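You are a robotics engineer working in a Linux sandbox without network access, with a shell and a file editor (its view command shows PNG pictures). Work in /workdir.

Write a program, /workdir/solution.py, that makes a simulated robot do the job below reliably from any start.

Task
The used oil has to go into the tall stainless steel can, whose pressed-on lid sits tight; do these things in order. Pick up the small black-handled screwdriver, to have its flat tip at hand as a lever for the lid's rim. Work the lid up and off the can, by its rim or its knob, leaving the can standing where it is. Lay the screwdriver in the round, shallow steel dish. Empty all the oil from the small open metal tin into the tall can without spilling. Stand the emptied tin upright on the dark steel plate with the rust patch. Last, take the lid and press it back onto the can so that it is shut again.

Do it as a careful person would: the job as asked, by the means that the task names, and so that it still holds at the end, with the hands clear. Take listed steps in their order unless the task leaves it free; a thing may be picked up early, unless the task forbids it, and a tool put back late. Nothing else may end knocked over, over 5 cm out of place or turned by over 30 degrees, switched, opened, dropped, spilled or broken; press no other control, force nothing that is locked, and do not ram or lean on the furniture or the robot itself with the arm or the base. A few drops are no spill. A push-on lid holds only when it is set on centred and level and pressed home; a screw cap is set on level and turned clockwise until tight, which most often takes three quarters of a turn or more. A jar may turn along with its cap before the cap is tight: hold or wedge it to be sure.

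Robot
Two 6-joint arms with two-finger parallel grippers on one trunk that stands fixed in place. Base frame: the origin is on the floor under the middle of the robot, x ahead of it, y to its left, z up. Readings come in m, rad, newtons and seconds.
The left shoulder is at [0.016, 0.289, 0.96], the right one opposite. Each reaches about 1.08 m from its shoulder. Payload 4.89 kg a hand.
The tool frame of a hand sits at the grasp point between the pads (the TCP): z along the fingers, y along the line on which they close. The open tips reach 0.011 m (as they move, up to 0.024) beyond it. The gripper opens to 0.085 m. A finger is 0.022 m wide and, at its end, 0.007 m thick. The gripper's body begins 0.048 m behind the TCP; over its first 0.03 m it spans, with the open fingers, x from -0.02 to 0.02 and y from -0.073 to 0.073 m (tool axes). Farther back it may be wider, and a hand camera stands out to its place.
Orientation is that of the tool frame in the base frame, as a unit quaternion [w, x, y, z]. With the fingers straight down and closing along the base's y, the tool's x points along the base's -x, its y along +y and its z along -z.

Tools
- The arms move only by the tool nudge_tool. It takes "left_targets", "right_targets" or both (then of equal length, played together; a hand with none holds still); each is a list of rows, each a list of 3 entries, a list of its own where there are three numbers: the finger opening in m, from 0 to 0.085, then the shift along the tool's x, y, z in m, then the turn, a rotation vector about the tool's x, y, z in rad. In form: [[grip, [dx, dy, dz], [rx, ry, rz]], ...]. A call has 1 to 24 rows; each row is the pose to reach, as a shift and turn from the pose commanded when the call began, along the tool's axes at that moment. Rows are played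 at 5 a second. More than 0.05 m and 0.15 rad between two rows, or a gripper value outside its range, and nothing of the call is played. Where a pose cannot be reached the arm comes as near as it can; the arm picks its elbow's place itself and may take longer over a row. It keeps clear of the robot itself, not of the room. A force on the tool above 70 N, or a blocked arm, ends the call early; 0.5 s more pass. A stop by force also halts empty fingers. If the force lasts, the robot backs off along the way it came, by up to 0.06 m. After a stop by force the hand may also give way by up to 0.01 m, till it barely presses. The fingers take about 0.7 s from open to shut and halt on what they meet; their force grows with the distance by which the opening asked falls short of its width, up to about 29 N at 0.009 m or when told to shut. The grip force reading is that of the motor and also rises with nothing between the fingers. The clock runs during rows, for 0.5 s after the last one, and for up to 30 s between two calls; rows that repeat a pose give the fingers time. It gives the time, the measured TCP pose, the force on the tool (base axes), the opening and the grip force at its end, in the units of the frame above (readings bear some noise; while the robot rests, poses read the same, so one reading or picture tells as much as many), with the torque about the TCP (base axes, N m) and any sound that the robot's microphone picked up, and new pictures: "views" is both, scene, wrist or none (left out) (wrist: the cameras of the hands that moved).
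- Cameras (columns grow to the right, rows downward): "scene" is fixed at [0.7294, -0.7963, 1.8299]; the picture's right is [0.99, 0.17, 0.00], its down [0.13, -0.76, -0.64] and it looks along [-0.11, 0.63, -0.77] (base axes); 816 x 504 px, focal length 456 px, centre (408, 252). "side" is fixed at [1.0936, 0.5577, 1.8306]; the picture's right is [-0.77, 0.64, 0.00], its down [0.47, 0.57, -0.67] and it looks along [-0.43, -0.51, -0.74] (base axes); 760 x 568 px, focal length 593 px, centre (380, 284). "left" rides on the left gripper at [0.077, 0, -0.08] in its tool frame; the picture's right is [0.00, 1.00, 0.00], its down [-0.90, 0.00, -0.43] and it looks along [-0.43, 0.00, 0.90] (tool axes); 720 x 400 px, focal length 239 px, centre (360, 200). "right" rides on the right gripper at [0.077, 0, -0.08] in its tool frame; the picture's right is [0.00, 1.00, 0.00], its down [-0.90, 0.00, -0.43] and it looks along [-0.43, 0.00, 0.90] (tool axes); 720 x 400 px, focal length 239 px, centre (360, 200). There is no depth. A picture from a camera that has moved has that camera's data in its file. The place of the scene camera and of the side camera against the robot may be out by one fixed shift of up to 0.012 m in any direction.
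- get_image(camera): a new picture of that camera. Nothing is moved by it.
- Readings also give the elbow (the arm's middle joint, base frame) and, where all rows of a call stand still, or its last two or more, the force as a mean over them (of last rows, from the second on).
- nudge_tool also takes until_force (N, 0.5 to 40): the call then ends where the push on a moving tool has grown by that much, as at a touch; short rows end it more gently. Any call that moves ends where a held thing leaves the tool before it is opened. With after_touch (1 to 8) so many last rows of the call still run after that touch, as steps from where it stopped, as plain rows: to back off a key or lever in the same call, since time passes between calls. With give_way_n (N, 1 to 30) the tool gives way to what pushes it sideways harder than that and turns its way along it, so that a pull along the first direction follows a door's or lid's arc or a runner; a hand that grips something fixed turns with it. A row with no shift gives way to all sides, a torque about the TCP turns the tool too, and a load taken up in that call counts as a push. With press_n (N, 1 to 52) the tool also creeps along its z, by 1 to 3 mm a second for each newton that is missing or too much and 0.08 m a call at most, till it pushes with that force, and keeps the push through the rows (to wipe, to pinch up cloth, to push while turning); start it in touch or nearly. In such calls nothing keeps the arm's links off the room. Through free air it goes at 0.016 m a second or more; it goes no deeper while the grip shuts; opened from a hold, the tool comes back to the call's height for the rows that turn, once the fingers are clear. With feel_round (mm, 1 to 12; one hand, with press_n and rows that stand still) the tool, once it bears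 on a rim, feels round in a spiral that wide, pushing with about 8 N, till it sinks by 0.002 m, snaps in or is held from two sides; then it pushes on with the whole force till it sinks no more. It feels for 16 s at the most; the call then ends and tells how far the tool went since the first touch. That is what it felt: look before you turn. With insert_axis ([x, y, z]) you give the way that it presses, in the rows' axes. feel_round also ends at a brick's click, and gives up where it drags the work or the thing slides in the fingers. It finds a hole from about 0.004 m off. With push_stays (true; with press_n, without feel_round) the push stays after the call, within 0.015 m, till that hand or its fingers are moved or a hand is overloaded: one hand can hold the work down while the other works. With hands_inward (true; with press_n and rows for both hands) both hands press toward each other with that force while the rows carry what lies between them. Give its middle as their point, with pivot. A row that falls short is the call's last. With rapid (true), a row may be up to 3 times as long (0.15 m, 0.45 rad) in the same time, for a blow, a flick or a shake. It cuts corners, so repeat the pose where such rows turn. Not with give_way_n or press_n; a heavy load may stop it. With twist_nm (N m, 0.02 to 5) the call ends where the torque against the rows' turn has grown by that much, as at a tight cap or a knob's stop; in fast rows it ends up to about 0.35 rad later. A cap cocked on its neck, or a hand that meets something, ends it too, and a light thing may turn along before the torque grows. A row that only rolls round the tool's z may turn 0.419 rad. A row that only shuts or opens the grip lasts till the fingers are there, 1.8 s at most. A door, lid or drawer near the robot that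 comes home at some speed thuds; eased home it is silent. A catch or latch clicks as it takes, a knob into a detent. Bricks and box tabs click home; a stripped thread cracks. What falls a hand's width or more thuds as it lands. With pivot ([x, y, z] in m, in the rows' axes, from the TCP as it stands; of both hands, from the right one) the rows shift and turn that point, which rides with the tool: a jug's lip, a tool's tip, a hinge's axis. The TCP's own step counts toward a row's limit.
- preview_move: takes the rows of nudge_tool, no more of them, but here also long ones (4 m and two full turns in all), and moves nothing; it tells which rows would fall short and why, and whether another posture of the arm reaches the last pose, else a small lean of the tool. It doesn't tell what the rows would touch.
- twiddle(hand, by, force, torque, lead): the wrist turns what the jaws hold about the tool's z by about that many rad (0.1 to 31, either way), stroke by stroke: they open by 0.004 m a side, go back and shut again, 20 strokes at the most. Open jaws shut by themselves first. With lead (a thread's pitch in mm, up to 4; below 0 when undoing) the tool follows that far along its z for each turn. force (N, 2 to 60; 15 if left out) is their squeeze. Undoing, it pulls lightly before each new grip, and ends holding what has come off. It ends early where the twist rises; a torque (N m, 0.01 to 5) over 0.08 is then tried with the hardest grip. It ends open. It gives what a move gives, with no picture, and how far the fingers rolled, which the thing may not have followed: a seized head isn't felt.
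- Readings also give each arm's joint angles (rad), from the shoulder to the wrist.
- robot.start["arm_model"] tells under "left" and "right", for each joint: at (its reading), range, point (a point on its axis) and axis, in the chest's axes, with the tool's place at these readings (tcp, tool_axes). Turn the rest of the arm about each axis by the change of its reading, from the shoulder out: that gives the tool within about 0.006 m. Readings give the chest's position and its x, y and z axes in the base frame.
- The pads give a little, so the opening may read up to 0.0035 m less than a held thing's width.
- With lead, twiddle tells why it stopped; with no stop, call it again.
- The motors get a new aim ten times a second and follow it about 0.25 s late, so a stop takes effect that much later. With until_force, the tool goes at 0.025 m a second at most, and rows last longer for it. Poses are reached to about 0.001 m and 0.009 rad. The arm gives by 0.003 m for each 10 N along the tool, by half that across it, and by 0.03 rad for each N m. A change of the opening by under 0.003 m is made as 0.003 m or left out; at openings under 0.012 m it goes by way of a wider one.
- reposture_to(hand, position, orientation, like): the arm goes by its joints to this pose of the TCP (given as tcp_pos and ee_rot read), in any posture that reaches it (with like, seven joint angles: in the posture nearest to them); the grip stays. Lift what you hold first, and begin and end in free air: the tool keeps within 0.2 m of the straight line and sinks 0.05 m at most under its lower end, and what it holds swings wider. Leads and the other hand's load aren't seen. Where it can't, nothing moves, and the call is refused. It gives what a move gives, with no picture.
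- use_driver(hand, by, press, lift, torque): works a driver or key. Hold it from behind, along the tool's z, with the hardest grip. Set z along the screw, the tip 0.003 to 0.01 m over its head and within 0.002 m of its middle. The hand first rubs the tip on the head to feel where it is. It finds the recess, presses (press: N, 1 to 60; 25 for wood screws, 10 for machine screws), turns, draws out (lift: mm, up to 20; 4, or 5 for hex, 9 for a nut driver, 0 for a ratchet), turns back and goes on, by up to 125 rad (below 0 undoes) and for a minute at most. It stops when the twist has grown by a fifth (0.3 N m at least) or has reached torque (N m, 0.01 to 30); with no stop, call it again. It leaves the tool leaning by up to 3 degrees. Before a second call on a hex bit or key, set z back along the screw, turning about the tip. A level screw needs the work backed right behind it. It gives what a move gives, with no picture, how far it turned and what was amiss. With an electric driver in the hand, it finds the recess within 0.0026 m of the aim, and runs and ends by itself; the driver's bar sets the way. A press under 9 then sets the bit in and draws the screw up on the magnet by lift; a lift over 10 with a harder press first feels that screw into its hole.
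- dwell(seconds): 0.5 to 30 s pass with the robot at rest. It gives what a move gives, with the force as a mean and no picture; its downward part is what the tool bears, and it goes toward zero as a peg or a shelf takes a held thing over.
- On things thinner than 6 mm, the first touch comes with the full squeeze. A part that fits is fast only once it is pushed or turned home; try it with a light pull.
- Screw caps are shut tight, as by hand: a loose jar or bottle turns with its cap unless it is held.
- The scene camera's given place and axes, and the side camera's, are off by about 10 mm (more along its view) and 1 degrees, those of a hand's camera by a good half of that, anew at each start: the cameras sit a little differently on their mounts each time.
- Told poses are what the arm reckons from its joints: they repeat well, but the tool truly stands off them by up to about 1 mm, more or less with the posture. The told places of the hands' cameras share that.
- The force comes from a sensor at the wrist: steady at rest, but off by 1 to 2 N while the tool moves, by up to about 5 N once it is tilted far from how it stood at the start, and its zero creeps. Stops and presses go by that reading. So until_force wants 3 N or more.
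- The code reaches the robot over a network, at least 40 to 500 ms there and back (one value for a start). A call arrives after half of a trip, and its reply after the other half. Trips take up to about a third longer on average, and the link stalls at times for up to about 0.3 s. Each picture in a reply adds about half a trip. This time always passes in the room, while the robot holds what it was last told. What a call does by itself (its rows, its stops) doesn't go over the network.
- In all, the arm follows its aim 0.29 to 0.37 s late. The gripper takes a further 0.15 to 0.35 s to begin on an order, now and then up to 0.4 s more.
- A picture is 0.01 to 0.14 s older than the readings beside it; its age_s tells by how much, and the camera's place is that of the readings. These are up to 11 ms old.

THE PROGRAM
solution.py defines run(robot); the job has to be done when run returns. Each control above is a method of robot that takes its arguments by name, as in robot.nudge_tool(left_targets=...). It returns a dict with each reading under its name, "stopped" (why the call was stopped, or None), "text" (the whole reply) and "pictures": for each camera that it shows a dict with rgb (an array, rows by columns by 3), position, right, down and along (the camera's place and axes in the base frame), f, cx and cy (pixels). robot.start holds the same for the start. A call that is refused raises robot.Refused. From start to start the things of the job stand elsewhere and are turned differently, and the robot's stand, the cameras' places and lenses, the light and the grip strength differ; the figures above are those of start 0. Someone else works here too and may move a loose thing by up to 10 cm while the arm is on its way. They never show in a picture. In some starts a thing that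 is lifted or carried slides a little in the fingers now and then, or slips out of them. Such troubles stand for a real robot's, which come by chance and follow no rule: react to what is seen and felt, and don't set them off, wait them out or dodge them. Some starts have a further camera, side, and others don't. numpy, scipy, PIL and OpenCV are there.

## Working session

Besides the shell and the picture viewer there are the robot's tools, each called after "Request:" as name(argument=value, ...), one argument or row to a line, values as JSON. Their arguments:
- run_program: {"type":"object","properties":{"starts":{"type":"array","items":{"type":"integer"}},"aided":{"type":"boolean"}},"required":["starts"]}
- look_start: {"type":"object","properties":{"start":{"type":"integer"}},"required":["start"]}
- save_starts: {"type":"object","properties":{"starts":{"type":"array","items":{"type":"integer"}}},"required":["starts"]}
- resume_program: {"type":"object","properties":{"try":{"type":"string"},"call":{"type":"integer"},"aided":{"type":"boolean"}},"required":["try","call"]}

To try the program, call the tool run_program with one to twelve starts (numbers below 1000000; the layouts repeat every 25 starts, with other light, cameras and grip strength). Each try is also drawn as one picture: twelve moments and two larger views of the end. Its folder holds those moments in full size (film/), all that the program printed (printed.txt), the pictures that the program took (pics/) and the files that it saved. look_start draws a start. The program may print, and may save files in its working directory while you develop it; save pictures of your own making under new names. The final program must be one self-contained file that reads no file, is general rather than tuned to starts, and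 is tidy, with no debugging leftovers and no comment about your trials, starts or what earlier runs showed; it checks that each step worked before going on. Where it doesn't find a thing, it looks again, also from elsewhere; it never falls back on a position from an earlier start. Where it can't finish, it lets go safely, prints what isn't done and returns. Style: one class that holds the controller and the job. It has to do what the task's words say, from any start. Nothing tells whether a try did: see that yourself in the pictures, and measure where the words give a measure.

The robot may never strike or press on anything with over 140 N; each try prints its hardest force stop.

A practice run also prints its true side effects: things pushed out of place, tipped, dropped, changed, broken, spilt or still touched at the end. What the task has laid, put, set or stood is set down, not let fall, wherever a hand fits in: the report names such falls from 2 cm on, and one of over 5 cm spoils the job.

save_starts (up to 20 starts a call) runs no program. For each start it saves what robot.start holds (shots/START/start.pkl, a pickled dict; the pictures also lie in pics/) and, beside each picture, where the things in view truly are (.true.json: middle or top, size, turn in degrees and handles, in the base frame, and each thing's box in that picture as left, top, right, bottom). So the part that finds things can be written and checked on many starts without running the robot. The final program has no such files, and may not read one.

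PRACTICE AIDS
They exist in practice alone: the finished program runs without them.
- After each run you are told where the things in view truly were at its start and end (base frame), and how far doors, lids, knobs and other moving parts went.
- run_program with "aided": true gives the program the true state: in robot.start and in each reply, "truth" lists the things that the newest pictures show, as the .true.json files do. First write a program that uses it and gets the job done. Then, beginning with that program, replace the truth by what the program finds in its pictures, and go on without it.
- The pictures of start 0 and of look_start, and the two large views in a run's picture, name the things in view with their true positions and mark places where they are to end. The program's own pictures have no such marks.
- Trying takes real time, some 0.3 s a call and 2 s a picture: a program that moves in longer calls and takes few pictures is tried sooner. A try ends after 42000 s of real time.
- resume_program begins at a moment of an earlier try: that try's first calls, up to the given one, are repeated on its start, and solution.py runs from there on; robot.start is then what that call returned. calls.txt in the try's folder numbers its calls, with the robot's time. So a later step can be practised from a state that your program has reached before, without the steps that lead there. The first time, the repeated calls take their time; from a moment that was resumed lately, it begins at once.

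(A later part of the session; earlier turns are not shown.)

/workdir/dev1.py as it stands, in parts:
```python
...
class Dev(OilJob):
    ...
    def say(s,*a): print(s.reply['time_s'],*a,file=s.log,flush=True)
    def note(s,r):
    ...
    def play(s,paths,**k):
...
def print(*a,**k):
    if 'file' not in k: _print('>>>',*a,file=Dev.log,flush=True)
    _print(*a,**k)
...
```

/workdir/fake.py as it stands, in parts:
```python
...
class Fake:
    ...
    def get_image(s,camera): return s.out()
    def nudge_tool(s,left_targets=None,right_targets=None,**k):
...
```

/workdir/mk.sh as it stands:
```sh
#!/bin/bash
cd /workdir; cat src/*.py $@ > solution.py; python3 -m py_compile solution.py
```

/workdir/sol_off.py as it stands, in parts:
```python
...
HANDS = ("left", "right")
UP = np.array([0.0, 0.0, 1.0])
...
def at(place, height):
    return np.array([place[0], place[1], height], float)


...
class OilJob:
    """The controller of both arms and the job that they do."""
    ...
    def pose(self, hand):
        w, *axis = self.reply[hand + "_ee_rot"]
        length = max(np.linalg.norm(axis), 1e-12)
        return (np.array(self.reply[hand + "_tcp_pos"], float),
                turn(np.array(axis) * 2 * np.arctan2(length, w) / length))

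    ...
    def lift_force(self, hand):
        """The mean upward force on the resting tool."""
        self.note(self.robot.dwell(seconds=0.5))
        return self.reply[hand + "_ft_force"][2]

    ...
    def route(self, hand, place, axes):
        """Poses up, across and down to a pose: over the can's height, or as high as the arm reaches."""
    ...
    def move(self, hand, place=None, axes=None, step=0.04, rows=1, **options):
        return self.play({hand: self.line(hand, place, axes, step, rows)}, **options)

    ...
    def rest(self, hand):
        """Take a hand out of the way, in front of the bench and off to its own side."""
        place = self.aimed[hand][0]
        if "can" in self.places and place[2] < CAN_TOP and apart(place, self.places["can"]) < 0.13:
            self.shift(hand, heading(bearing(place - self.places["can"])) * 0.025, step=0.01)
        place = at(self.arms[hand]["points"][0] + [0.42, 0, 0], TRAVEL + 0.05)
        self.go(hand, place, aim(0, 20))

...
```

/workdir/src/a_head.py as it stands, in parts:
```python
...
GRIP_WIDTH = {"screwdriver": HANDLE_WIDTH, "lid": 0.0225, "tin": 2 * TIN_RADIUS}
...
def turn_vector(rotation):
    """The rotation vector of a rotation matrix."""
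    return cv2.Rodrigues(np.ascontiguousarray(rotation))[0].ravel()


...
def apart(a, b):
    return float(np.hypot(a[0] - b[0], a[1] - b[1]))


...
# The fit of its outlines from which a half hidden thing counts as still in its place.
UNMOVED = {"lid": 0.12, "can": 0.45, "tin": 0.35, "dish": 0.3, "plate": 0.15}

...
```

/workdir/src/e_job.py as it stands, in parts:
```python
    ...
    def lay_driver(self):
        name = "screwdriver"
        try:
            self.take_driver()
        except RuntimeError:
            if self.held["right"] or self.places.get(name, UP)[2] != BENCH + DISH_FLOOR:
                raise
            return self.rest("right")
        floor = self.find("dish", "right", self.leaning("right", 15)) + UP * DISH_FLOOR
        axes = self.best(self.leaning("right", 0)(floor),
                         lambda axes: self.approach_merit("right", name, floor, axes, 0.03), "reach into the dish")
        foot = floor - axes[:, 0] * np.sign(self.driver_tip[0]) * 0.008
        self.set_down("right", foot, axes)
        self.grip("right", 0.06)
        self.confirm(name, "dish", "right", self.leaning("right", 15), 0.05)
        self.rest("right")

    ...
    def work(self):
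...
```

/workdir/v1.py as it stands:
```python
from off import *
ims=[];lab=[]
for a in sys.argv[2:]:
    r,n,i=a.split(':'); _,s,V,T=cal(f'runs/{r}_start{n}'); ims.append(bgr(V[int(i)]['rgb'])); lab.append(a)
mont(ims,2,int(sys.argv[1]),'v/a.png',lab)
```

View /workdir/v/a.png

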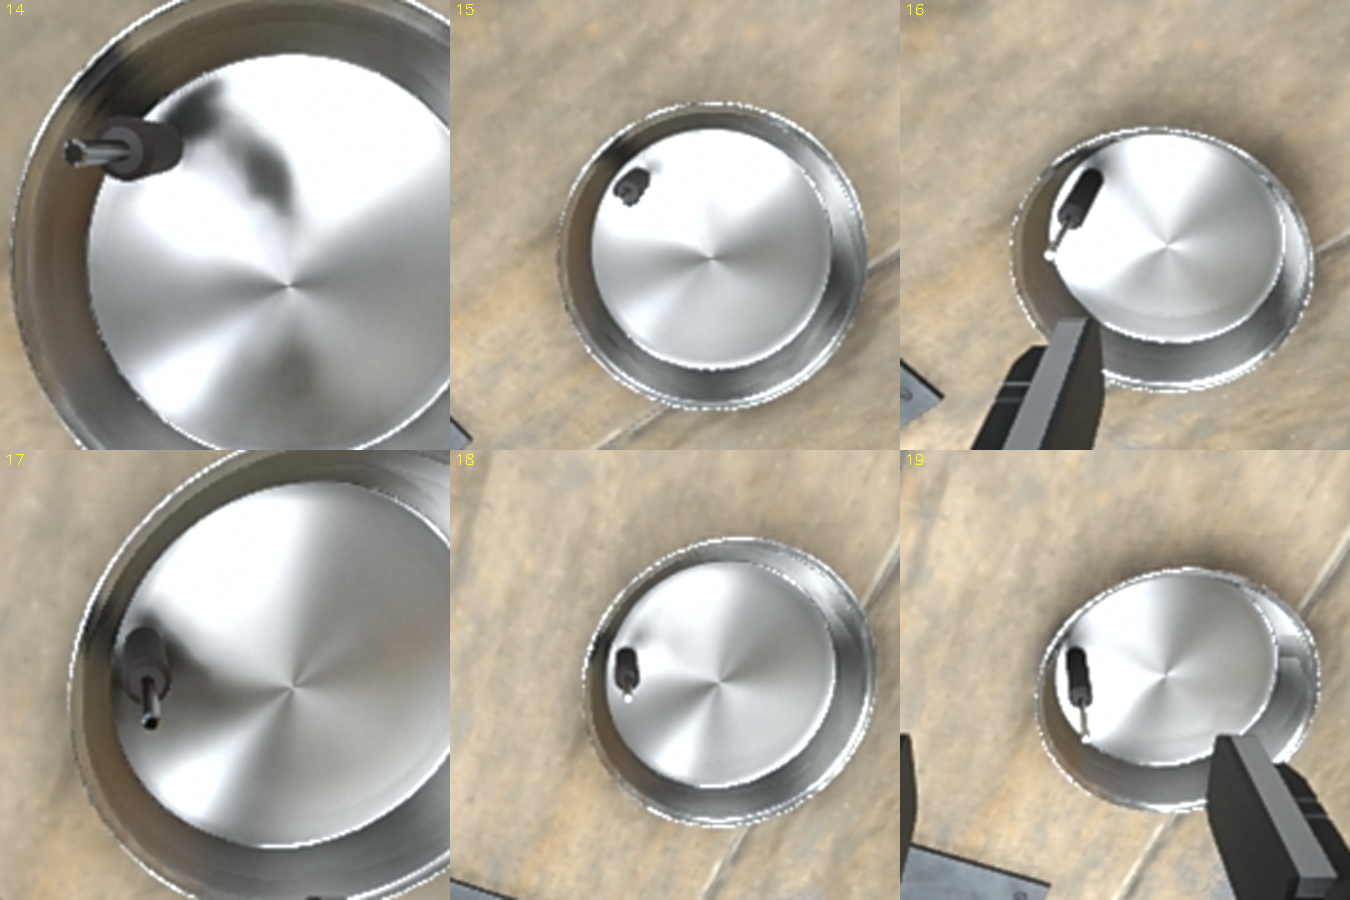

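```bash
cd /workdir && python3 - <<'E'
def sub(f,a,b):
    t=open(f).read(); assert t.count(a)==1,(f,a,t.count(a)); open(f,'w').write(t.replace(a,b))
sub('src/a_head.py','"can": 0.45','"can": 0.4')
sub('src/e_job.py','''                raise
            return self.rest("right")
''','''                raise
            print("The screwdriver has fallen into the dish out of the fingers' reach; it may not lie flat there.")
            return self.rest("right")
''')
E
cat > dev2.py <<'E'
import random
class Drop(Dev):
    left={'screwdriver':2,'lid':2,'tin':2}; poured=False; rng=None
    def pour_oil(s): Dev.pour_oil(s); s.poured=True
    def go(s,hand,place,axes):
        name=s.held[hand]; s.rng=s.rng or random.Random(int(s.pose('left')[0][0]*1e6+s.reply['time_s']*10))
        path=s.route(hand,place,axes)
        ok=[i for i,(p,_) in enumerate(path[:22]) if i>0 and p[0]>s.corner[0]+0.04 and (name=='screwdriver' and s.lid_fast or apart(p,s.places['can'])>0.11) and (s.poured or 'tin' not in s.places or apart(p,s.places['tin'])>0.12)] if name else []
        if ok and s.left[name] and (name!='tin' or s.poured) and s.rng.random()<0.5:
            s.left[name]-=1; k=max(0,s.rng.choice(ok)-2); path=path[:k+5]; p0,a0=s.aimed[hand]
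            rows=[[0.0 if i<k else min(0.085,GRIP_WIDTH[name]+0.012),(a0.T@(p-p0)).tolist(),turn_vector(a0.T@a).tolist()] for i,(p,a) in enumerate(path[:24])]
            s.say('DROP',name,path[min(k+2,len(path)-1)][0].round(3))
            s.held[hand]=None; s.note(s.robot.nudge_tool(**{hand+'_targets':rows})); s.aimed[hand]=s.pose(hand); s.held[hand]=name
            r=s.robot.get_image(camera='scene'); s.held[hand]=None; s.note(r); s.held[hand]=name
            t=s.tr.get(name); s.say('DROP landed',t['centre'],'tilt',t.get('tilt'))
            s.move(hand,rows=6); raise RuntimeError('drop was not noticed')
        s.play({hand:path})
def run(robot):
    s=Drop(robot)
    try: s.work()
    finally: pickle.dump(s.dump,open('views.pkl','wb')); pickle.dump((s.mount,s.wood),open('mount.pkl','wb'))
E
./mk.sh dev1.py dev2.py
```

```text
(no output)
```

Request:
run_program(
  starts=[45,46,47,48,49,50],
  aided=true,
)

```text
start 45: the program ran to its end; ended at 436 s after 207 calls; force stops 0; side effects: oil tin was dropped, not set down; small driver was dropped, not set down; picture: runs/041_start45/film.png
truly, at the start (base frame, m): small screwdriver middle [0.701, -0.106, 0.886], turned -29.0 degrees; stainless rag can middle [0.775, 0.071, 0.971], turned 65.0 degrees; steel parts dish middle [0.773, -0.248, 0.901], turned -26.0 degrees; open oil tin middle [0.748, 0.211, 0.901], turned 70.0 degrees; rusty steel plate middle [0.783, 0.361, 0.885], turned 84.0 degrees; rag can lid middle [0.775, 0.071, 1.064], turned 65.0 degrees
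truly, at the end (base frame, m): small screwdriver middle [0.773, -0.249, 0.901], turned -166.0 degrees; stainless rag can middle [0.777, 0.067, 0.971], turned 65.0 degrees; steel parts dish middle [0.773, -0.248, 0.901], turned -26.0 degrees; open oil tin middle [0.781, 0.361, 0.911], turned 81.0 degrees; rusty steel plate middle [0.783, 0.361, 0.885], turned 84.0 degrees; rag can lid middle [0.777, 0.067, 1.064], turned 64.0 degrees; aluminium workpiece middle [0.58, -0.715, 1.023], turned -90.0 degrees; vice jaw middle [0.568, -0.713, 0.955], slid to -0.0004 (shut -0.036, open 0.07); vice handle middle [0.474, -0.712, 0.933], turned to -39.4 degrees (shut 0.0, open 360.0); vice tommy bar middle [0.471, -0.67, 0.882], slid to -0.0 (shut 0.0, open 0.132)
truly, parts that move: vice jaw slides from -36 (shut) to 70 (open) mm: -0.4 at the start, -0.4 to -0.4 on the way, -0.4 at the end; vice handle turns from 0 (shut) to 360 (open) degrees: -39.4 at the start, -39.4 to -39.4 on the way, -39.4 at the end; vice tommy bar slides from 0 (shut) to 132 (open) mm: -0 at the start, -0 to -0 on the way, -0 at the end
Trouble with laying the screwdriver in the dish: the screwdriver slipped out of the right hand.
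Trouble with standing the tin on the plate: the tin slipped out of the left hand.
Trouble with standing the tin on the plate: the tin slipped out of the left hand.
The job is done.

start 46: the program ran to its end; ended at 652 s after 296 calls; force stops 0; side effects: small driver was dropped, not set down; oil tin was dropped, not set down; rag can/cap was dropped, not set down; picture: runs/041_start46/film.png
truly, at the start (base frame, m): small screwdriver middle [0.73, -0.107, 0.886], turned 168.0 degrees; stainless rag can middle [0.81, 0.115, 0.971], turned 100.0 degrees; steel parts dish middle [0.817, -0.452, 0.901], turned 104.0 degrees; open oil tin middle [0.715, 0.241, 0.901], turned -66.0 degrees; rusty steel plate middle [0.843, 0.368, 0.885], turned -71.0 degrees; rag can lid middle [0.81, 0.115, 1.064], turned 100.0 degrees
truly, at the end (base frame, m): small screwdriver middle [0.817, -0.451, 0.9], turned -3.0 degrees; stainless rag can middle [0.812, 0.119, 0.971], turned 105.0 degrees; steel parts dish middle [0.817, -0.452, 0.901], turned 104.0 degrees; open oil tin middle [0.84, 0.37, 0.911], turned -50.0 degrees; rusty steel plate middle [0.843, 0.368, 0.885], turned -71.0 degrees; rag can lid middle [0.812, 0.119, 1.064], turned 89.0 degrees; aluminium workpiece middle [0.63, -0.715, 1.023], turned -90.0 degrees; vice handle middle [0.524, -0.713, 0.933], turned to -39.4 degrees (shut 0.0, open 360.0); vice jaw middle [0.618, -0.713, 0.955], slid to -0.0004 (shut -0.036, open 0.07); vice tommy bar middle [0.521, -0.67, 0.882], slid to -0.0 (shut 0.0, open 0.132)
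truly, parts that move: vice jaw slides from -36 (shut) to 70 (open) mm: -0.4 at the start, -0.4 to -0.4 on the way, -0.4 at the end; vice handle turns from 0 (shut) to 360 (open) degrees: -39.4 at the start, -39.4 to -39.4 on the way, -39.4 at the end; vice tommy bar slides from 0 (shut) to 132 (open) mm: -0 at the start, -0 to -0 on the way, -0 at the end
Trouble with taking the lid off: the screwdriver slipped out of the right hand.
Trouble with taking the lid off: the lid slipped out of the left hand.
Trouble with laying the screwdriver in the dish: the screwdriver slipped out of the right hand.
Trouble with standing the tin on the plate: the tin slipped out of the left hand.
Trouble with standing the tin on the plate: the tin slipped out of the left hand.
Trouble with shutting the can: the lid did not go home.
Trouble with shutting the can: the lid slipped out of the left hand.
The left hand is not clear: the left hand did not get where it was sent.
Trouble with shutting the can: the left hand did not get where it was sent.
The left hand is not clear: the left hand did not get where it was sent.
Trouble with shutting the can: the left hand did not get where it was sent.
The job is done.

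start 47: the program ran to its end; ended at 486 s after 223 calls; force stops 0; side effects: oil tin tipped; small driver was dropped, not set down; rag can/cap was dropped, not set down; oil tin was dropped, not set down; picture: runs/041_start47/film.png
truly, at the start (base frame, m): small screwdriver middle [0.699, -0.319, 0.886], turned 138.0 degrees; stainless rag can middle [0.816, -0.134, 0.971], turned 76.0 degrees; steel parts dish middle [0.713, -0.461, 0.901], turned 84.0 degrees; open oil tin middle [0.633, 0.1, 0.901], turned -111.0 degrees; rusty steel plate middle [0.77, 0.338, 0.885], turned 170.0 degrees; rag can lid middle [0.816, -0.134, 1.064], turned 76.0 degrees
truly, at the end (base frame, m): small screwdriver middle [0.716, -0.463, 0.901], turned -4.0 degrees; stainless rag can middle [0.818, -0.134, 0.971], turned 77.0 degrees; steel parts dish middle [0.713, -0.461, 0.901], turned 84.0 degrees; open oil tin middle [0.769, 0.337, 0.911], turned -150.0 degrees; rusty steel plate middle [0.77, 0.338, 0.885], turned 170.0 degrees; rag can lid middle [0.818, -0.134, 1.064], turned 41.0 degrees; aluminium workpiece middle [0.58, -0.765, 1.023], turned -90.0 degrees; vice jaw middle [0.568, -0.762, 0.955], slid to -0.0004 (shut -0.036, open 0.07); vice handle middle [0.474, -0.762, 0.933], turned to -39.4 degrees (shut 0.0, open 360.0)
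truly, parts that move: vice jaw slides from -36 (shut) to 70 (open) mm: -0.4 at the start, -0.4 to -0.4 on the way, -0.4 at the end; vice handle turns from 0 (shut) to 360 (open) degrees: -39.4 at the start, -39.4 to -39.4 on the way, -39.4 at the end; vice tommy bar slides from 0 (shut) to 132 (open) mm: -0 at the start, -0 to -0 on the way, -0 at the end
Trouble with taking the lid off: the screwdriver slipped out of the right hand.
Trouble with taking the lid off: the screwdriver slipped out of the right hand.
Trouble with standing the tin on the plate: the tin slipped out of the left hand.
Trouble with shutting the can: the lid slipped out of the left hand.
The job is done.

start 48: the program ran to its end; ended at 315 s after 176 calls; force stops 0; side effects: small driver was dropped, not set down; picture: runs/041_start48/film.png
truly, at the start (base frame, m): small screwdriver middle [0.634, -0.241, 0.886], turned -31.0 degrees; stainless rag can middle [0.791, -0.005, 0.971], turned 83.0 degrees; steel parts dish middle [0.808, -0.503, 0.901], turned 132.0 degrees; open oil tin middle [0.642, 0.067, 0.901], turned -153.0 degrees; rusty steel plate middle [0.739, 0.32, 0.885], turned -160.0 degrees; rag can lid middle [0.791, -0.005, 1.064], turned 83.0 degrees
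truly, at the end (base frame, m): small screwdriver middle [0.661, -0.13, 0.887], turned 154.0 degrees; stainless rag can middle [0.795, -0.008, 0.971], turned 86.0 degrees; steel parts dish middle [0.808, -0.503, 0.901], turned 132.0 degrees; open oil tin middle [0.642, 0.067, 0.901], turned -153.0 degrees; rusty steel plate middle [0.739, 0.32, 0.885], turned -160.0 degrees; rag can lid middle [0.671, -0.264, 0.902], turned -132.0 degrees; rough steel block middle [0.93, -0.06, 0.895], turned -90.0 degrees; coarse buffing disc middle [0.945, -0.225, 0.885], turned -90.0 degrees; medium buffing disc middle [0.922, -0.335, 0.885], turned -90.0 degrees; fine buffing disc middle [0.972, -0.375, 0.885], turned -90.0 degrees; tarnished copper bar middle [1.045, -0.238, 0.888], turned -33.0 degrees; tarnished brass block middle [1.045, -0.315, 0.89], turned -128.0 degrees
truly, parts that move: vice jaw slides from -36 (shut) to 70 (open) mm: -0.4 at the start, -0.4 to -0.4 on the way, -0.4 at the end; vice handle turns from 0 (shut) to 360 (open) degrees: -39.4 at the start, -39.4 to -39.4 on the way, -39.4 at the end
Trouble with picking up the screwdriver: the fingers missed the screwdriver.
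Trouble with taking the lid off: the lid slipped out of the left hand.
Trouble with taking the lid off: the fingers missed the lid.
Trouble with taking the lid off: the lid seems to have been moved.
Trouble with taking the lid off: the fingers missed the lid.
Trouble with taking the lid off: the fingers missed the lid.
The right hand is not clear: the screwdriver slipped out of the right hand.
Not done: taking the lid off, laying the screwdriver in the dish, pouring the oil, standing the tin on the plate, shutting the can.

start 49: the program ran to its end; ended at 464 s after 243 calls; force stops 0; side effects: small driver on the floor; small driver was dropped, not set down; rag can/cap was dropped, not set down; picture: runs/041_start49/film.png
truly, at the start (base frame, m): small screwdriver middle [0.648, -0.086, 0.886], turned 116.0 degrees; stainless rag can middle [0.804, 0.091, 0.971], turned 78.0 degrees; steel parts dish middle [0.62, -0.516, 0.901], turned 86.0 degrees; open oil tin middle [0.602, 0.088, 0.901], turned 156.0 degrees; rusty steel plate middle [0.604, 0.451, 0.885], turned 57.0 degrees; rag can lid middle [0.804, 0.091, 1.064], turned 78.0 degrees
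truly, at the end (base frame, m): small screwdriver middle [0.273, -0.52, 0.007], turned -178.0 degrees; stainless rag can middle [0.801, 0.093, 0.971], turned 81.0 degrees; steel parts dish middle [0.62, -0.516, 0.901], turned 86.0 degrees; open oil tin middle [0.602, 0.088, 0.901], turned 156.0 degrees; rusty steel plate middle [0.604, 0.451, 0.885], turned 57.0 degrees; rag can lid middle [0.76, -0.102, 0.902], turned 69.0 degrees; aluminium workpiece middle [0.53, -0.765, 1.023], turned -90.0 degrees; vice jaw middle [0.518, -0.763, 0.955], slid to -0.0004 (shut -0.036, open 0.07); vice handle middle [0.424, -0.762, 0.933], turned to -39.4 degrees (shut 0.0, open 360.0)
truly, parts that move: lamp lower arm turns from -10 (shut) to 14 (open) degrees: -0 at the start, -0 to -0 on the way, -0 at the end; vice jaw slides from -36 (shut) to 70 (open) mm: -0.4 at the start, -0.4 to -0.4 on the way, -0.4 at the end; vice handle turns from 0 (shut) to 360 (open) degrees: -39.4 at the start, -39.4 to -39.4 on the way, -39.4 at the end; vice tommy bar slides from 0 (shut) to 132 (open) mm: -0 at the start, -0 to -0 on the way, -0 at the end
Trouble with taking the lid off: the screwdriver slipped out of the right hand.
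Trouble with taking the lid off: the lid slipped out of the left hand.
Trouble with taking the lid off: the lid slipped out of the left hand.
Trouble with laying the screwdriver in the dish: the screwdriver slipped out of the right hand.
Trouble with laying the screwdriver in the dish: the screwdriver slipped out of the right hand.
Trouble with laying the screwdriver in the dish: the screwdriver is not to be seen.
Trouble with laying the screwdriver in the dish: the screwdriver is not to be seen.
Trouble with laying the screwdriver in the dish: the screwdriver is not to be seen.
Not done: laying the screwdriver in the dish, pouring the oil, standing the tin on the plate, shutting the can.

start 50: the program ran to its end; ended at 418 s after 210 calls; force stops 0; side effects: oil tin was dropped, not set down; rag can/cap was dropped, not set down; picture: runs/041_start50/film.png
truly, at the start (base frame, m): small screwdriver middle [0.696, -0.101, 0.886], turned 99.0 degrees; stainless rag can middle [0.851, 0.011, 0.971], turned 83.0 degrees; steel parts dish middle [0.757, -0.436, 0.901], turned -166.0 degrees; open oil tin middle [0.725, 0.203, 0.901], turned -106.0 degrees; rusty steel plate middle [0.752, 0.38, 0.885], turned 12.0 degrees; rag can lid middle [0.851, 0.011, 1.064], turned 83.0 degrees
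truly, at the end (base frame, m): small screwdriver middle [0.756, -0.435, 0.9], turned -1.0 degrees; stainless rag can middle [0.856, 0.011, 0.971], turned 87.0 degrees; steel parts dish middle [0.757, -0.436, 0.901], turned -166.0 degrees; open oil tin middle [0.751, 0.381, 0.911], turned -88.0 degrees; rusty steel plate middle [0.752, 0.38, 0.885], turned 12.0 degrees; rag can lid middle [0.856, 0.011, 1.064], turned 74.0 degrees; aluminium workpiece middle [0.63, -0.715, 1.023], turned -90.0 degrees; vice handle middle [0.524, -0.713, 0.933], turned to -39.4 degrees (shut 0.0, open 360.0); vice jaw middle [0.618, -0.713, 0.955], slid to -0.0004 (shut -0.036, open 0.07); vice tommy bar middle [0.521, -0.67, 0.882], slid to -0.0 (shut 0.0, open 0.132)
truly, parts that move: vice jaw slides from -36 (shut) to 70 (open) mm: -0.4 at the start, -0.4 to -0.4 on the way, -0.4 at the end; vice handle turns from 0 (shut) to 360 (open) degrees: -39.4 at the start, -39.4 to -39.4 on the way, -39.4 at the end; vice tommy bar slides from 0 (shut) to 132 (open) mm: -0 at the start, -0 to -0 on the way, -0 at the end
Trouble with taking the lid off: the lid slipped out of the left hand.
Trouble with taking the lid off: the lid slipped out of the left hand.
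Trouble with standing the tin on the plate: the tin slipped out of the left hand.
The job is done.
```

```bash
cd /workdir; for d in runs/041*; do echo == $d; grep -E 'DROP|ERR|tight' $d/log.txt | cut -c1-200 | grep -v 'ERR.*slipped' | sed 's/DROP landed/->/' | awk '/->/{printf " %s\n",$0;next}{printf "%s",$0}'; done; echo; grep -v ' r u' runs/041_start48/log.txt | grep -v '^left_\|^right_\|time_s' | tail -32 | cut -c1-130
```

```text
== runs/041_start45
147.1 DROP screwdriver [ 0.657 -0.317  1.19 ] 149.4 -> [0.674, -0.306, 0.887] tilt 148
271.4 DROP tin [0.667 0.383 1.15 ] 276.6 -> [0.651, 0.345, 0.901] tilt 0
312.0 DROP tin [0.653 0.364 1.15 ] 316.5 -> [0.692, 0.335, 0.901] tilt 0
== runs/041_start46
65.3 DROP screwdriver [ 0.748 -0.106  1.17 ] 68.0 -> [0.728, -0.109, 0.887] tilt 2
173.8 DROP lid [ 0.822 -0.092  1.15 ] 178.1 -> [0.812, -0.044, 0.902] tilt 0
238.9 DROP screwdriver [ 0.809 -0.452  1.069] 242.7 -> [0.808, -0.452, 0.901] tilt 9
367.1 DROP tin [0.731 0.343 1.15 ] 371.3 -> [0.779, 0.3, 0.901] tilt 0
409.1 DROP tin [0.778 0.299 0.948] 411.2 -> [0.778, 0.3, 0.901] tilt 0
576.9 DROP lid [ 0.852 -0.159  1.119] 579.7 -> [0.834, -0.156, 0.902] tilt 0
583.6   ERR the left hand did not get where it was sent {'left': (array([0.48, 0.42, 1.22]), array([ 0.85 , -0.157,  1.14 ]), array([0.6 , 1.2 , 0.02, 1.89, 2.03, 0.51]))}585.7   ERR the left hand did not get where it was sent {'left': (array([0.792, 0.128, 1.178]), array([ 0.849, -0.155,  1.149]), array([0.6 , 1.18, 0.04, 1.9 , 2.02, 0.51]))}586.7   ERR the left hand did not get where it was sent {'left': (array([0.48, 0.42, 1.22]), array([ 0.848, -0.154,  1.154]), array([0.6 , 1.17, 0.06, 1.9 , 2.02, 0.51]))}588.8   ERR the left hand did not get where it was sent {'left': (array([0.792, 0.128, 1.178]), array([ 0.846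, -0.153,  1.16 ]), array([0.6 , 1.17, 0.03, 1.88, 2.02, 0.51]))}== runs/041_start47
59.1 DROP screwdriver [ 0.827 -0.319  1.17 ] 63.1 -> [0.878, -0.295, 0.887] tilt 145
99.9 DROP screwdriver [ 0.88  -0.302  1.109] 103.1 -> [0.856, -0.319, 0.887] tilt 76
313.4 DROP tin [0.726 0.131 1.15 ] 318.2 -> [0.799, -0.111, 1.127] tilt 0
406.4 DROP lid [0.795 0.036 1.15 ] 410.4 -> [0.8, 0.057, 0.902] tilt 0
== runs/041_start48
153.0 DROP lid [ 0.726 -0.148  1.15 ] 156.6 -> [0.671, -0.262, 0.904] tilt 174
309.4 DROP screwdriver [ 0.68  -0.14   1.134] 312.8 -> [0.661, -0.13, 0.887] tilt 1
== runs/041_start49
95.0 DROP screwdriver [ 0.697 -0.223  1.192] 98.8 -> [0.814, -0.182, 0.887] tilt 63
129.4 DROP lid [ 0.753 -0.095  1.054] 134.8 -> [0.729, -0.069, 0.902] tilt 0
240.2 DROP screwdriver [ 0.75  -0.298  1.09 ] 243.2 -> [0.749, -0.3, 0.887] tilt 109
== runs/041_start50
115.6 DROP lid [ 0.813 -0.175  1.054] 120.9 -> [0.818, -0.18, 0.902] tilt 0
147.7 DROP lid [ 0.813 -0.175  1.134] 152.4 -> [0.799, -0.174, 0.902] tilt 0
299.9 DROP tin [0.737 0.387 1.15 ] 305.5 -> [0.69, 0.377, 0.911] tilt 0

175.0 see 17 lid [ 0.6926 -0.2749  0.88  ] 0.0 score 0.21 err [ 21.6 -10.9] 
178.9 see 18 lid [ 0.6526 -0.2851  0.88  ] 0.0 score 0.17 err [-18.4 -21.1] 
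182.5 see 19 lid [ 0.6802 -0.2883  0.88  ] 0.0 score 0.23 err [  9.2 -24.3] 
186.4 see 20 lid [ 0.6528 -0.2831  0.88  ] 0.0 score 0.18 err [-18.2 -19.1] 
189.9 see 21 lid [ 0.6536 -0.2855  0.88  ] 0.0 score 0.19 err [-17.4 -21.5] 
193.4 see 22 lid [ 0.6821 -0.2876  0.88  ] 0.0 score 0.22 err [ 11.1 -23.6] 
196.7 check 23 lid 0.12 off 0.13 0.05
201.6     Fz left 1.1
>>> Trouble with taking the lid off: the fingers missed the lid.
220.6 see 24 lid [ 0.6535 -0.283   0.88  ] 0.0 score 0.18 err [-17.5 -19. ] 
224.1 see 25 lid [ 0.6538 -0.2859  0.88  ] 0.0 score 0.18 err [-17.2 -21.9] 
227.6 see 26 lid [ 0.6807 -0.2882  0.88  ] 0.0 score 0.23 err [  9.7 -24.2] 
230.9 check 27 lid 0.12 off 0.13 0.05
>>> Trouble with taking the lid off: the lid seems to have been moved.
247.5 see 28 lid [ 0.6537 -0.2836  0.88  ] 0.0 score 0.19 err [-17.3 -19.6] 
251.0 see 29 lid [ 0.6535 -0.2856  0.88  ] 0.0 score 0.18 err [-17.5 -21.6] 
254.6 see 30 lid [ 0.6823 -0.2878  0.88  ] 0.0 score 0.23 err [ 11.3 -23.8] 
257.9 check 31 lid 0.12 off 0.13 0.05
262.8     Fz left 1.0
>>> Trouble with taking the lid off: the fingers missed the lid.
281.8 see 32 lid [ 0.6544 -0.2832  0.88  ] 0.0 score 0.18 err [-16.6 -19.2] 
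285.3 see 33 lid [ 0.6533 -0.2848  0.88  ] 0.0 score 0.18 err [-17.7 -20.8] 
288.8 see 34 lid [ 0.6821 -0.2881  0.88  ] 0.0 score 0.23 err [ 11.1 -24.1] 
292.1 check 35 lid 0.12 off 0.14 0.05
297.0     Fz left 1.2
>>> Trouble with taking the lid off: the fingers missed the lid.
309.4 DROP screwdriver [ 0.68  -0.14   1.134]
309.4     ['heard: thud']
312.8 DROP landed [0.661, -0.13, 0.887] tilt 1
315.4   ERR the screwdriver slipped out of the right hand {'right': (array([ 0.68 , -0.14 ,  1.062]), array([ 0.68 , -0.14 ,  1.06
>>> The right hand is not clear: the screwdriver slipped out of the right hand.
>>> Not done: taking the lid off, laying the screwdriver in the dish, pouring the oil, standing the tin on the plate, shutting the
```

```bash
cd /workdir && grep -v ' r u' runs/041_start46/log.txt | grep -v '^left_\|^right_\|time_s' | tail -42 | cut -c1-250
```

```text
474.4 check 35 plate 0.18 off 0.12 0.04
474.4 see 35 tin [0.8386 0.3705 0.89  ] 0.0 score 0.65 err [-1.4  0.5] 
485.2 see 36 can [0.8103 0.1151 0.88  ] 0.0 score 0.81 err [-1.7  1.1] 
489.7 see 37 lid [ 0.8403 -0.1989  0.88  ] 0.0 score 0.47 err [-1.7  2.1] 
493.4 check 38 lid 0.22 off 0.06 0.04
498.4     Fz left -1.0
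500.3 took lid [ 0.8325 -0.196   0.9318] 0.0222 F0 -1.0
513.0     Fz left -1.8
>>> Trouble with shutting the can: the lid did not go home.
550.0 let go lid [ 0.86 -0.16  0.88] dz 9.9 [-0.1  1.1 -1.4]
557.9 see 39 can [0.8098 0.1204 0.88  ] 0.0 score 0.80 err [-2.2  1.4] 
562.4 see 40 lid [ 0.86   -0.1583  0.88  ] 0.0 score 0.47 err [-2.   1.7] 
566.5 check 41 lid 0.20 off 0.08 0.04
571.6     Fz left -0.6
573.6 took lid [ 0.8512 -0.1592  0.9317] 0.0226 F0 -0.6
576.9 DROP lid [ 0.852 -0.159  1.119]
576.9     ['heard: thud']
579.7 DROP landed [0.834, -0.156, 0.902] tilt 0
582.5   ERR the lid slipped out of the left hand {'left': (array([ 0.851, -0.158,  1.134]), array([ 0.851, -0.158,  1.134]), array([0.6 , 1.2 , 0.03, 1.9 , 2.03, 0.52]))}
>>> Trouble with shutting the can: the lid slipped out of the left hand.
583.6   ERR the left hand did not get where it was sent {'left': (array([0.48, 0.42, 1.22]), array([ 0.85 , -0.157,  1.14 ]), array([0.6 , 1.2 , 0.02, 1.89, 2.03, 0.51]))}
left hand out of reach, approached as far as the arm can: row 1 (row 1: joint 3 at its end (1 is at the shoulder); short by 0.031 m and 0.0 rad)
>>> The left hand is not clear: the left hand did not get where it was sent.
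585.7   ERR the left hand did not get where it was sent {'left': (array([0.792, 0.128, 1.178]), array([ 0.849, -0.155,  1.149]), array([0.6 , 1.18, 0.04, 1.9 , 2.02, 0.51]))}
left hand out of reach, approached as far as the arm can: row 1 (row 1: joint 3 at its end (1 is at the shoulder); short by 0.021 m and 0.0 rad)
>>> Trouble with shutting the can: the left hand did not get where it was sent.
586.7   ERR the left hand did not get where it was sent {'left': (array([0.48, 0.42, 1.22]), array([ 0.848, -0.154,  1.154]), array([0.6 , 1.17, 0.06, 1.9 , 2.02, 0.51]))}
left hand out of reach, approached as far as the arm can: row 1 (row 1: joint 3 at its end (1 is at the shoulder); short by 0.016 m and 0.0 rad)
>>> The left hand is not clear: the left hand did not get where it was sent.
588.8   ERR the left hand did not get where it was sent {'left': (array([0.792, 0.128, 1.178]), array([ 0.846, -0.153,  1.16 ]), array([0.6 , 1.17, 0.03, 1.88, 2.02, 0.51]))}
left hand out of reach, approached as far as the arm can: row 1 (row 1: joint 3 at its end (1 is at the shoulder); short by 0.009 m and 0.0 rad)
>>> Trouble with shutting the can: the left hand did not get where it was sent.
599.4 see 42 can [0.8102 0.1203 0.88  ] 0.0 score 0.81 err [-1.8  1.3] 
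604.1 see 43 lid [ 0.832  -0.1548  0.88  ] 0.0 score 0.49 err [-2.   1.2] 
608.5 check 44 lid 0.21 off 0.08 0.04
614.5     Fz left -1.1
616.4 took lid [ 0.8233 -0.1524  0.9323] 0.0226 F0 -1.1
628.9     Fz left -2.0
631.2     STOP stopped in row 2 (left hand): it sank and bears again, or is held from two sides; the commanded pose is now the measured one
641.5     ['heard: snap']
644.1 let go lid [0.8102 0.1203 1.042 ] dz 0.2 [-0.6 -0.1 -2.5]
>>> The job is done.
```

```bash
cd /workdir && grep -v ' r u' runs/041_start49/log.txt | grep -v '^left_\|^right_\|time_s' | awk '$1>236 && $1<300 || /^>>>/' | cut -c1-230 | head -24; grep -v ' r u' runs/041_start47/log.txt | grep -v '^left_\|^right_\|time_s' | awk '$1>310 && $1<390' | cut -c1-130; awk '$2>505 && $2<535' runs/041_start46/calls.txt;  awk '$2>295 && $2<320' runs/040_start41/calls.txt; ls runs/041_start46
```

```text
>>> Trouble with taking the lid off: the screwdriver slipped out of the right hand.
>>> Trouble with taking the lid off: the lid slipped out of the left hand.
>>> Trouble with taking the lid off: the lid slipped out of the left hand.
237.1     Fz right 0.6
238.7 took screwdriver [ 0.8138 -0.1891  0.9062] 0.0129 F0 0.6
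240.2 DROP screwdriver [ 0.75  -0.298  1.09 ]
240.2     ['heard: thud']
243.2 DROP landed [0.749, -0.3, 0.887] tilt 109
245.7   ERR the screwdriver slipped out of the right hand {'right': (array([ 0.724, -0.343,  1.09 ]), array([ 0.724, -0.342,  1.09 ]), array([-0.1 ,  0.35,  1.31,  1.73,  1.52, -0.73]))}
>>> Trouble with laying the screwdriver in the dish: the screwdriver slipped out of the right hand.
255.6 see 22 screwdriver [ 0.7586 -0.2842  0.88  ] 237.0 score 0.40 err [0.9 1.8] -1
268.1 see 23 screwdriver [ 0.7569 -0.2873  0.88  ] 238.0 score 0.57 err [-0.8 -1.3] 0
274.9     Fz right 0.2
276.7 took screwdriver [ 0.7526 -0.2942  0.9046] 0.0129 F0 0.2
283.8     ['heard: thud']
283.8     STOP stopped in row 6 (right hand): the held thing left the tool; the commanded pose is now the measured one
285.9   ERR the screwdriver slipped out of the right hand {'right': (array([ 0.622, -0.517,  1.041]), array([ 0.622, -0.517,  1.041]), array([-0.44,  0.06,  1.86,  2.17,  1.5 , -0.26]))}
>>> Trouble with laying the screwdriver in the dish: the screwdriver slipped out of the right hand.
285.9     ['heard: thud']
297.0 see 24 screwdriver [ 0.6756 -0.4746  0.88  ] 305.0 score 0.06 err [386.1  44.8] 123
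>>> Trouble with laying the screwdriver in the dish: the screwdriver is not to be seen.
>>> Trouble with laying the screwdriver in the dish: the screwdriver is not to be seen.
>>> Trouble with laying the screwdriver in the dish: the screwdriver is not to be seen.
>>> Not done: laying the screwdriver in the dish, pouring the oil, standing the tin on the plate, shutting the can.
310.1 oil,wood [0.    0.102]
313.4 DROP tin [0.726 0.131 1.15 ]
313.4     ['heard: thud']
318.2 DROP landed [0.799, -0.111, 1.127] tilt 0
321.3   ERR the tin slipped out of the left hand {'left': (array([0.71 , 0.184, 1.15 ]), array([0.71 , 0.183, 1.149]), array([-0.0
334.4 see 25 tin [0.6412 0.2123 0.88  ] 0.0 score 0.56 err [-157.8  323.3] 
338.6 see 26 tin [0.6407 0.2126 0.88  ] 0.0 score 0.48 err [-158.3  323.6] 
341.7 check 27 tin 0.56 off 0.12 0.08
346.2     Fz left 0.4
348.3 took tin [0.6407 0.213  0.9048] 0.0652 F0 0.4
358.5 see 28 plate [0.7696 0.3371 0.88  ] 170.0 score 0.35 err [-0.4 -0.9] 
371.6 let go tin [0.7696 0.3371 0.89  ] dz 0.7 [ 2.8 -0.9  1.3]
379.7 check 29 plate 0.27 off 0.15 0.12
379.7 see 29 tin [0.7695 0.3369 0.89  ] 0.0 score 0.44 err [ 0.5 -0.1] 
229 509.2 s nudge_tool
230 511.8 s nudge_tool
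231 513.0 s dwell
232 514.5 s nudge_tool
233 533.1 s nudge_tool
143 297.4 s nudge_tool
144 298.4 s dwell
145 300.1 s nudge_tool
146 319.0 s nudge_tool
calls.txt
film
film.png
log.txt
mount.pkl
pics
printed.txt
solution.py
views.pkl
```

```bash
cd /workdir && python3 v1.py 450 041:47:26 041:47:29 041:46:35 041:48:22 041:48:23 041:46:38 && cat > solution.py <<'E'
import numpy as np
def run(robot):
    r=robot.get_image(camera='left'); print(r['left_tcp_pos'])
    t=r['truth']; t=t.get('things',t) if isinstance(t,dict) else t
    for x in t:
        if 'can' in x['name']: print(x)
E
```

```text
(no output)
```

View /workdir/v/a.png

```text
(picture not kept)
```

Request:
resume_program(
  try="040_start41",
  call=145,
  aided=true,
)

```text
start 41: the program crashed; ended at 300 s after 1 calls; force stops 0; side effects: none; picture: runs/042_start41/film.png
truly, at the start (base frame, m): small screwdriver middle [0.684, -0.093, 0.886], turned 40.0 degrees; stainless rag can middle [0.72, 0.07, 0.971], turned 97.0 degrees; steel parts dish middle [0.728, -0.388, 0.901], turned -32.0 degrees; open oil tin middle [0.587, 0.318, 0.901], turned 152.0 degrees; rusty steel plate middle [0.609, 0.523, 0.885], turned 51.0 degrees; rag can lid middle [0.72, 0.07, 1.064], turned 97.0 degrees
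truly, at the end (base frame, m): small screwdriver middle [0.729, -0.388, 0.9], turned 3.0 degrees; stainless rag can middle [0.723, 0.069, 0.971], turned 99.0 degrees; steel parts dish middle [0.728, -0.388, 0.901], turned -32.0 degrees; open oil tin middle [0.609, 0.523, 0.911], turned 171.0 degrees; rusty steel plate middle [0.609, 0.523, 0.885], turned 51.0 degrees; rag can lid middle [0.725, 0.069, 1.084], turned 106.0 degrees; rough steel block middle [0.88, -0.06, 0.895], turned -90.0 degrees; bright steel plate middle [0.875, 0.275, 0.886], turned -101.0 degrees; oil brush middle [1.005, 0.2, 0.886], turned -107.0 degrees; aluminium workpiece middle [0.53, -0.765, 1.023], turned -90.0 degrees; plastic rinsing cup middle [1.055, 0.02, 0.918], turned -90.0 degrees; coarse buffing disc middle [0.895, -0.225, 0.885], turned -90.0 degrees; vice jaw middle [0.518, -0.763, 0.955], slid to -0.0004 (shut -0.036, open 0.07); vice handle middle [0.424, -0.762, 0.933], turned to -39.4 degrees (shut 0.0, open 360.0)
truly, parts that move: vice jaw slides from -36 (shut) to 70 (open) mm: -0.4 at the start, -0.4 to -0.4 on the way, -0.4 at the end; lamp lower arm turns from -10 (shut) to 14 (open) degrees: -0 at the start, -0 to -0 on the way, -0 at the end; vice handle turns from 0 (shut) to 360 (open) degrees: -39.4 at the start, -39.4 to -39.4 on the way, -39.4 at the end
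Traceback (most recent call last):
  File "solution.py", line 3, in run
    r=robot.get_image(camera='left'); print(r['left_tcp_pos'])
                                            ~^^^^^^^^^^^^^^^^
KeyError: 'left_tcp_pos'
```

```bash
cd /workdir && cat > e20.py <<'E'
def run(robot):
    robot.start=dict(robot.start)
    s=OilJob.__new__(OilJob); s.robot=robot; s.reply=dict(robot.start); s.held=dict.fromkeys(HANDS); s.opening={'left':0.0}; s.aimed={'left':s.pose('left')}; s.lid_fast=False
    p0,axes=s.pose('left'); seat=p0-UP*0.034
    np.set_printoptions(precision=2,suppress=True)
    def tr():
        t=robot.get_image(camera='scene')['truth']; t=t.get('things',t) if isinstance(t,dict) else t
        return [(x['centre'],x.get('tilt')) for x in t if 'rag can' in x['name']]
    print(tr())
    for dx,dy in ((0,0),(-2,0),(-4,0),(-6,0),(-2,2),(-2,-2),(-2,4),(-2,-4),(2,0),(1,3)):
        off=np.array([dx,dy,0])*1e-3
        s.move('left',seat+off+UP*0.026,step=0.005); s.lift_force('left'); f0=np.array(s.reply['left_ft_force']); t0=np.array(s.reply['left_wrist_torque'])
        st=s.move('left',seat+off+UP*0.008,step=0.003,until_force=4)
        f1=np.array(s.reply['left_ft_force'])-f0; t1=np.array(s.reply['left_wrist_torque'])-t0
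        s.lift_force('left'); f=np.array(s.reply['left_ft_force'])-f0; t=np.array(s.reply['left_wrist_torque'])-t0
        print(dx,dy,st,'dz %.1f'%((s.pose('left')[0]-seat)[2]*1e3),f1,t1,'rest',f,t,'side',np.cross(UP,t)/max(f[2],0.3)*1e3,tr())
        s.move('left',at(s.aimed['left'][0],seat[2]+0.026),step=0.005)
E
./mk.sh e20.py
```

```text
(no output)
```

Request:
resume_program(
  try="040_start41",
  call=144,
  aided=true,
)

```text
start 41: the program ran to its end; ended at 354 s after 61 calls; force stops 0; side effects: none; picture: runs/043_start41/film.png
truly, at the start (base frame, m): small screwdriver middle [0.684, -0.093, 0.886], turned 40.0 degrees; stainless rag can middle [0.72, 0.07, 0.971], turned 97.0 degrees; steel parts dish middle [0.728, -0.388, 0.901], turned -32.0 degrees; open oil tin middle [0.587, 0.318, 0.901], turned 152.0 degrees; rusty steel plate middle [0.609, 0.523, 0.885], turned 51.0 degrees; rag can lid middle [0.72, 0.07, 1.064], turned 97.0 degrees
truly, at the end (base frame, m): small screwdriver middle [0.729, -0.388, 0.9], turned 3.0 degrees; stainless rag can middle [0.723, 0.069, 0.971], turned 98.0 degrees; steel parts dish middle [0.728, -0.388, 0.901], turned -32.0 degrees; open oil tin middle [0.609, 0.523, 0.911], turned 171.0 degrees; rusty steel plate middle [0.609, 0.523, 0.885], turned 51.0 degrees; rag can lid middle [0.726, 0.073, 1.084], turned 107.0 degrees; rough steel block middle [0.88, -0.06, 0.895], turned -90.0 degrees; bright steel plate middle [0.875, 0.275, 0.886], turned -101.0 degrees; oil brush middle [1.005, 0.2, 0.886], turned -107.0 degrees; aluminium workpiece middle [0.53, -0.765, 1.023], turned -90.0 degrees; plastic rinsing cup middle [1.055, 0.02, 0.918], turned -90.0 degrees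; coarse buffing disc middle [0.895, -0.225, 0.885], turned -90.0 degrees; vice jaw middle [0.518, -0.763, 0.955], slid to -0.0004 (shut -0.036, open 0.07); vice handle middle [0.424, -0.762, 0.933], turned to -39.4 degrees (shut 0.0, open 360.0)
truly, parts that move: vice jaw slides from -36 (shut) to 70 (open) mm: -0.4 at the start, -0.4 to -0.4 on the way, -0.4 at the end; lamp lower arm turns from -10 (shut) to 14 (open) degrees: -0 at the start, -0 to -0 on the way, -0 at the end; vice handle turns from 0 (shut) to 360 (open) degrees: -39.4 at the start, -39.4 to -39.4 on the way, -39.4 at the end
[([0.723, 0.069, 0.971], 0), ([0.725, 0.069, 1.092], 1)]
0 0 True dz 25.3 [-0.8  0.1 -3. ] [ 0.05 -0.05 -0.05] rest [-0.9  0.1 -3.2] [ 0.04 -0.07 -0.06] side [233.33 133.33  -0.  ] [([0.723, 0.069, 0.971], 0), ([0.724, 0.069, 1.084], 3)]
-2 0 False dz 8.9 [-1.2  0.4  0.1] [0.04 0.11 0.01] rest [-1.3  0.4 -0.1] [0.05 0.06 0.02] side [-200.    166.67    0.  ] [([0.723, 0.068, 0.971], 0), ([0.723, 0.069, 1.067], 1)]
-4 0 True dz 26.3 [-0.7  0.  -0.1] [ 0.   -0.09  0.04] rest [-0.7  0.1  0.1] [ 0.   -0.06  0.03] side [200.   0.  -0.] [([0.723, 0.068, 0.971], 0), ([0.72, 0.069, 1.084], 0)]
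-6 0 True dz 25.5 [ 0.5 -0.1  2.6] [ 0.   -0.05 -0.01] rest [ 0.5 -0.1  1.8] [ 0.01 -0.08  0.03] side [44.44  5.56 -0.  ] [([0.723, 0.068, 0.971], 0), ([0.719, 0.069, 1.084], 1)]
-2 2 True dz 25.7 [1.  0.9 1.1] [ 0.02 -0.13  0.01] rest [1.5 1.1 0.3] [ 0.02 -0.01 -0.02] side [33.33 66.67 -0.  ] [([0.723, 0.069, 0.971], 0), ([0.723, 0.071, 1.084], 0)]
-2 -2 True dz 24.9 [ 0.3 -0.5 -0.2] [-0.08 -0.04 -0.08] rest [ 0.2 -0.2 -1. ] [-0.09  0.03 -0.05] side [-100. -300.    0.] [([0.723, 0.068, 0.971], 0), ([0.724, 0.067, 1.084], 1)]
-2 4 True dz 25.6 [0.1 0.  1.7] [-0.01  0.    0.05] rest [-0.1 -0.1  1.4] [-0.03 -0.11 -0.02] side [ 78.57 -21.43   0.  ] [([0.723, 0.069, 0.971], 0), ([0.722, 0.074, 1.084], 0)]
-2 -4 True dz 25.2 [-0.4 -0.4  1.3] [ 0.03 -0.14  0.03] rest [-0.4 -0.5  0.8] [ 0.03 -0.1   0.03] side [125.   37.5  -0. ] [([0.723, 0.069, 0.971], 0), ([0.723, 0.065, 1.084], 0)]
2 0 True dz 25.4 [ 0.  -0.1  1.6] [-0.06 -0.01 -0.01] rest [0.6 0.  1.2] [-0.15 -0.03  0.05] side [  25. -125.    0.] [([0.723, 0.069, 0.971], 0), ([0.726, 0.069, 1.084], 1)]
1 3 True dz 25.4 [ 0.  -0.2  1.5] [-0.08 -0.08  0.02] rest [-0.1 -0.2  1.1] [-0.05 -0.08  0.02] side [ 72.73 -45.45   0.  ] [([0.723, 0.069, 0.971], 0), ([0.726, 0.072, 1.084], 0)]
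```

```bash
cd /workdir && cat > e21.py <<'E'
def run(robot):
    s=OilJob.__new__(OilJob); s.robot=robot; s.reply=dict(robot.start); s.held=dict.fromkeys(HANDS); s.opening={'left':0.0}; s.aimed={'left':s.pose('left')}; s.lid_fast=False
    p0,axes=s.pose('left'); seat=p0-UP*0.034
    for dy in (-1.6,-0.8,0,0.8,1.6):
        o=[]
        for dx in (-3.6,-2.8,-2,-1.2,-0.4):
            off=np.array([dx,dy,0])*1e-3
            s.move('left',seat+off+UP*0.032,axes,rows=2)
            st=s.move('left',seat+off+UP*0.016,step=0.003,until_force=4)
            o.append('%d:%4.1f'%(st,(s.pose('left')[0]-seat)[2]*1e3))
            s.move('left',at(s.aimed['left'][0],seat[2]+0.032),step=0.008)
        print(dy,*o)
E
./mk.sh e21.py
```

```text
(no output)
```

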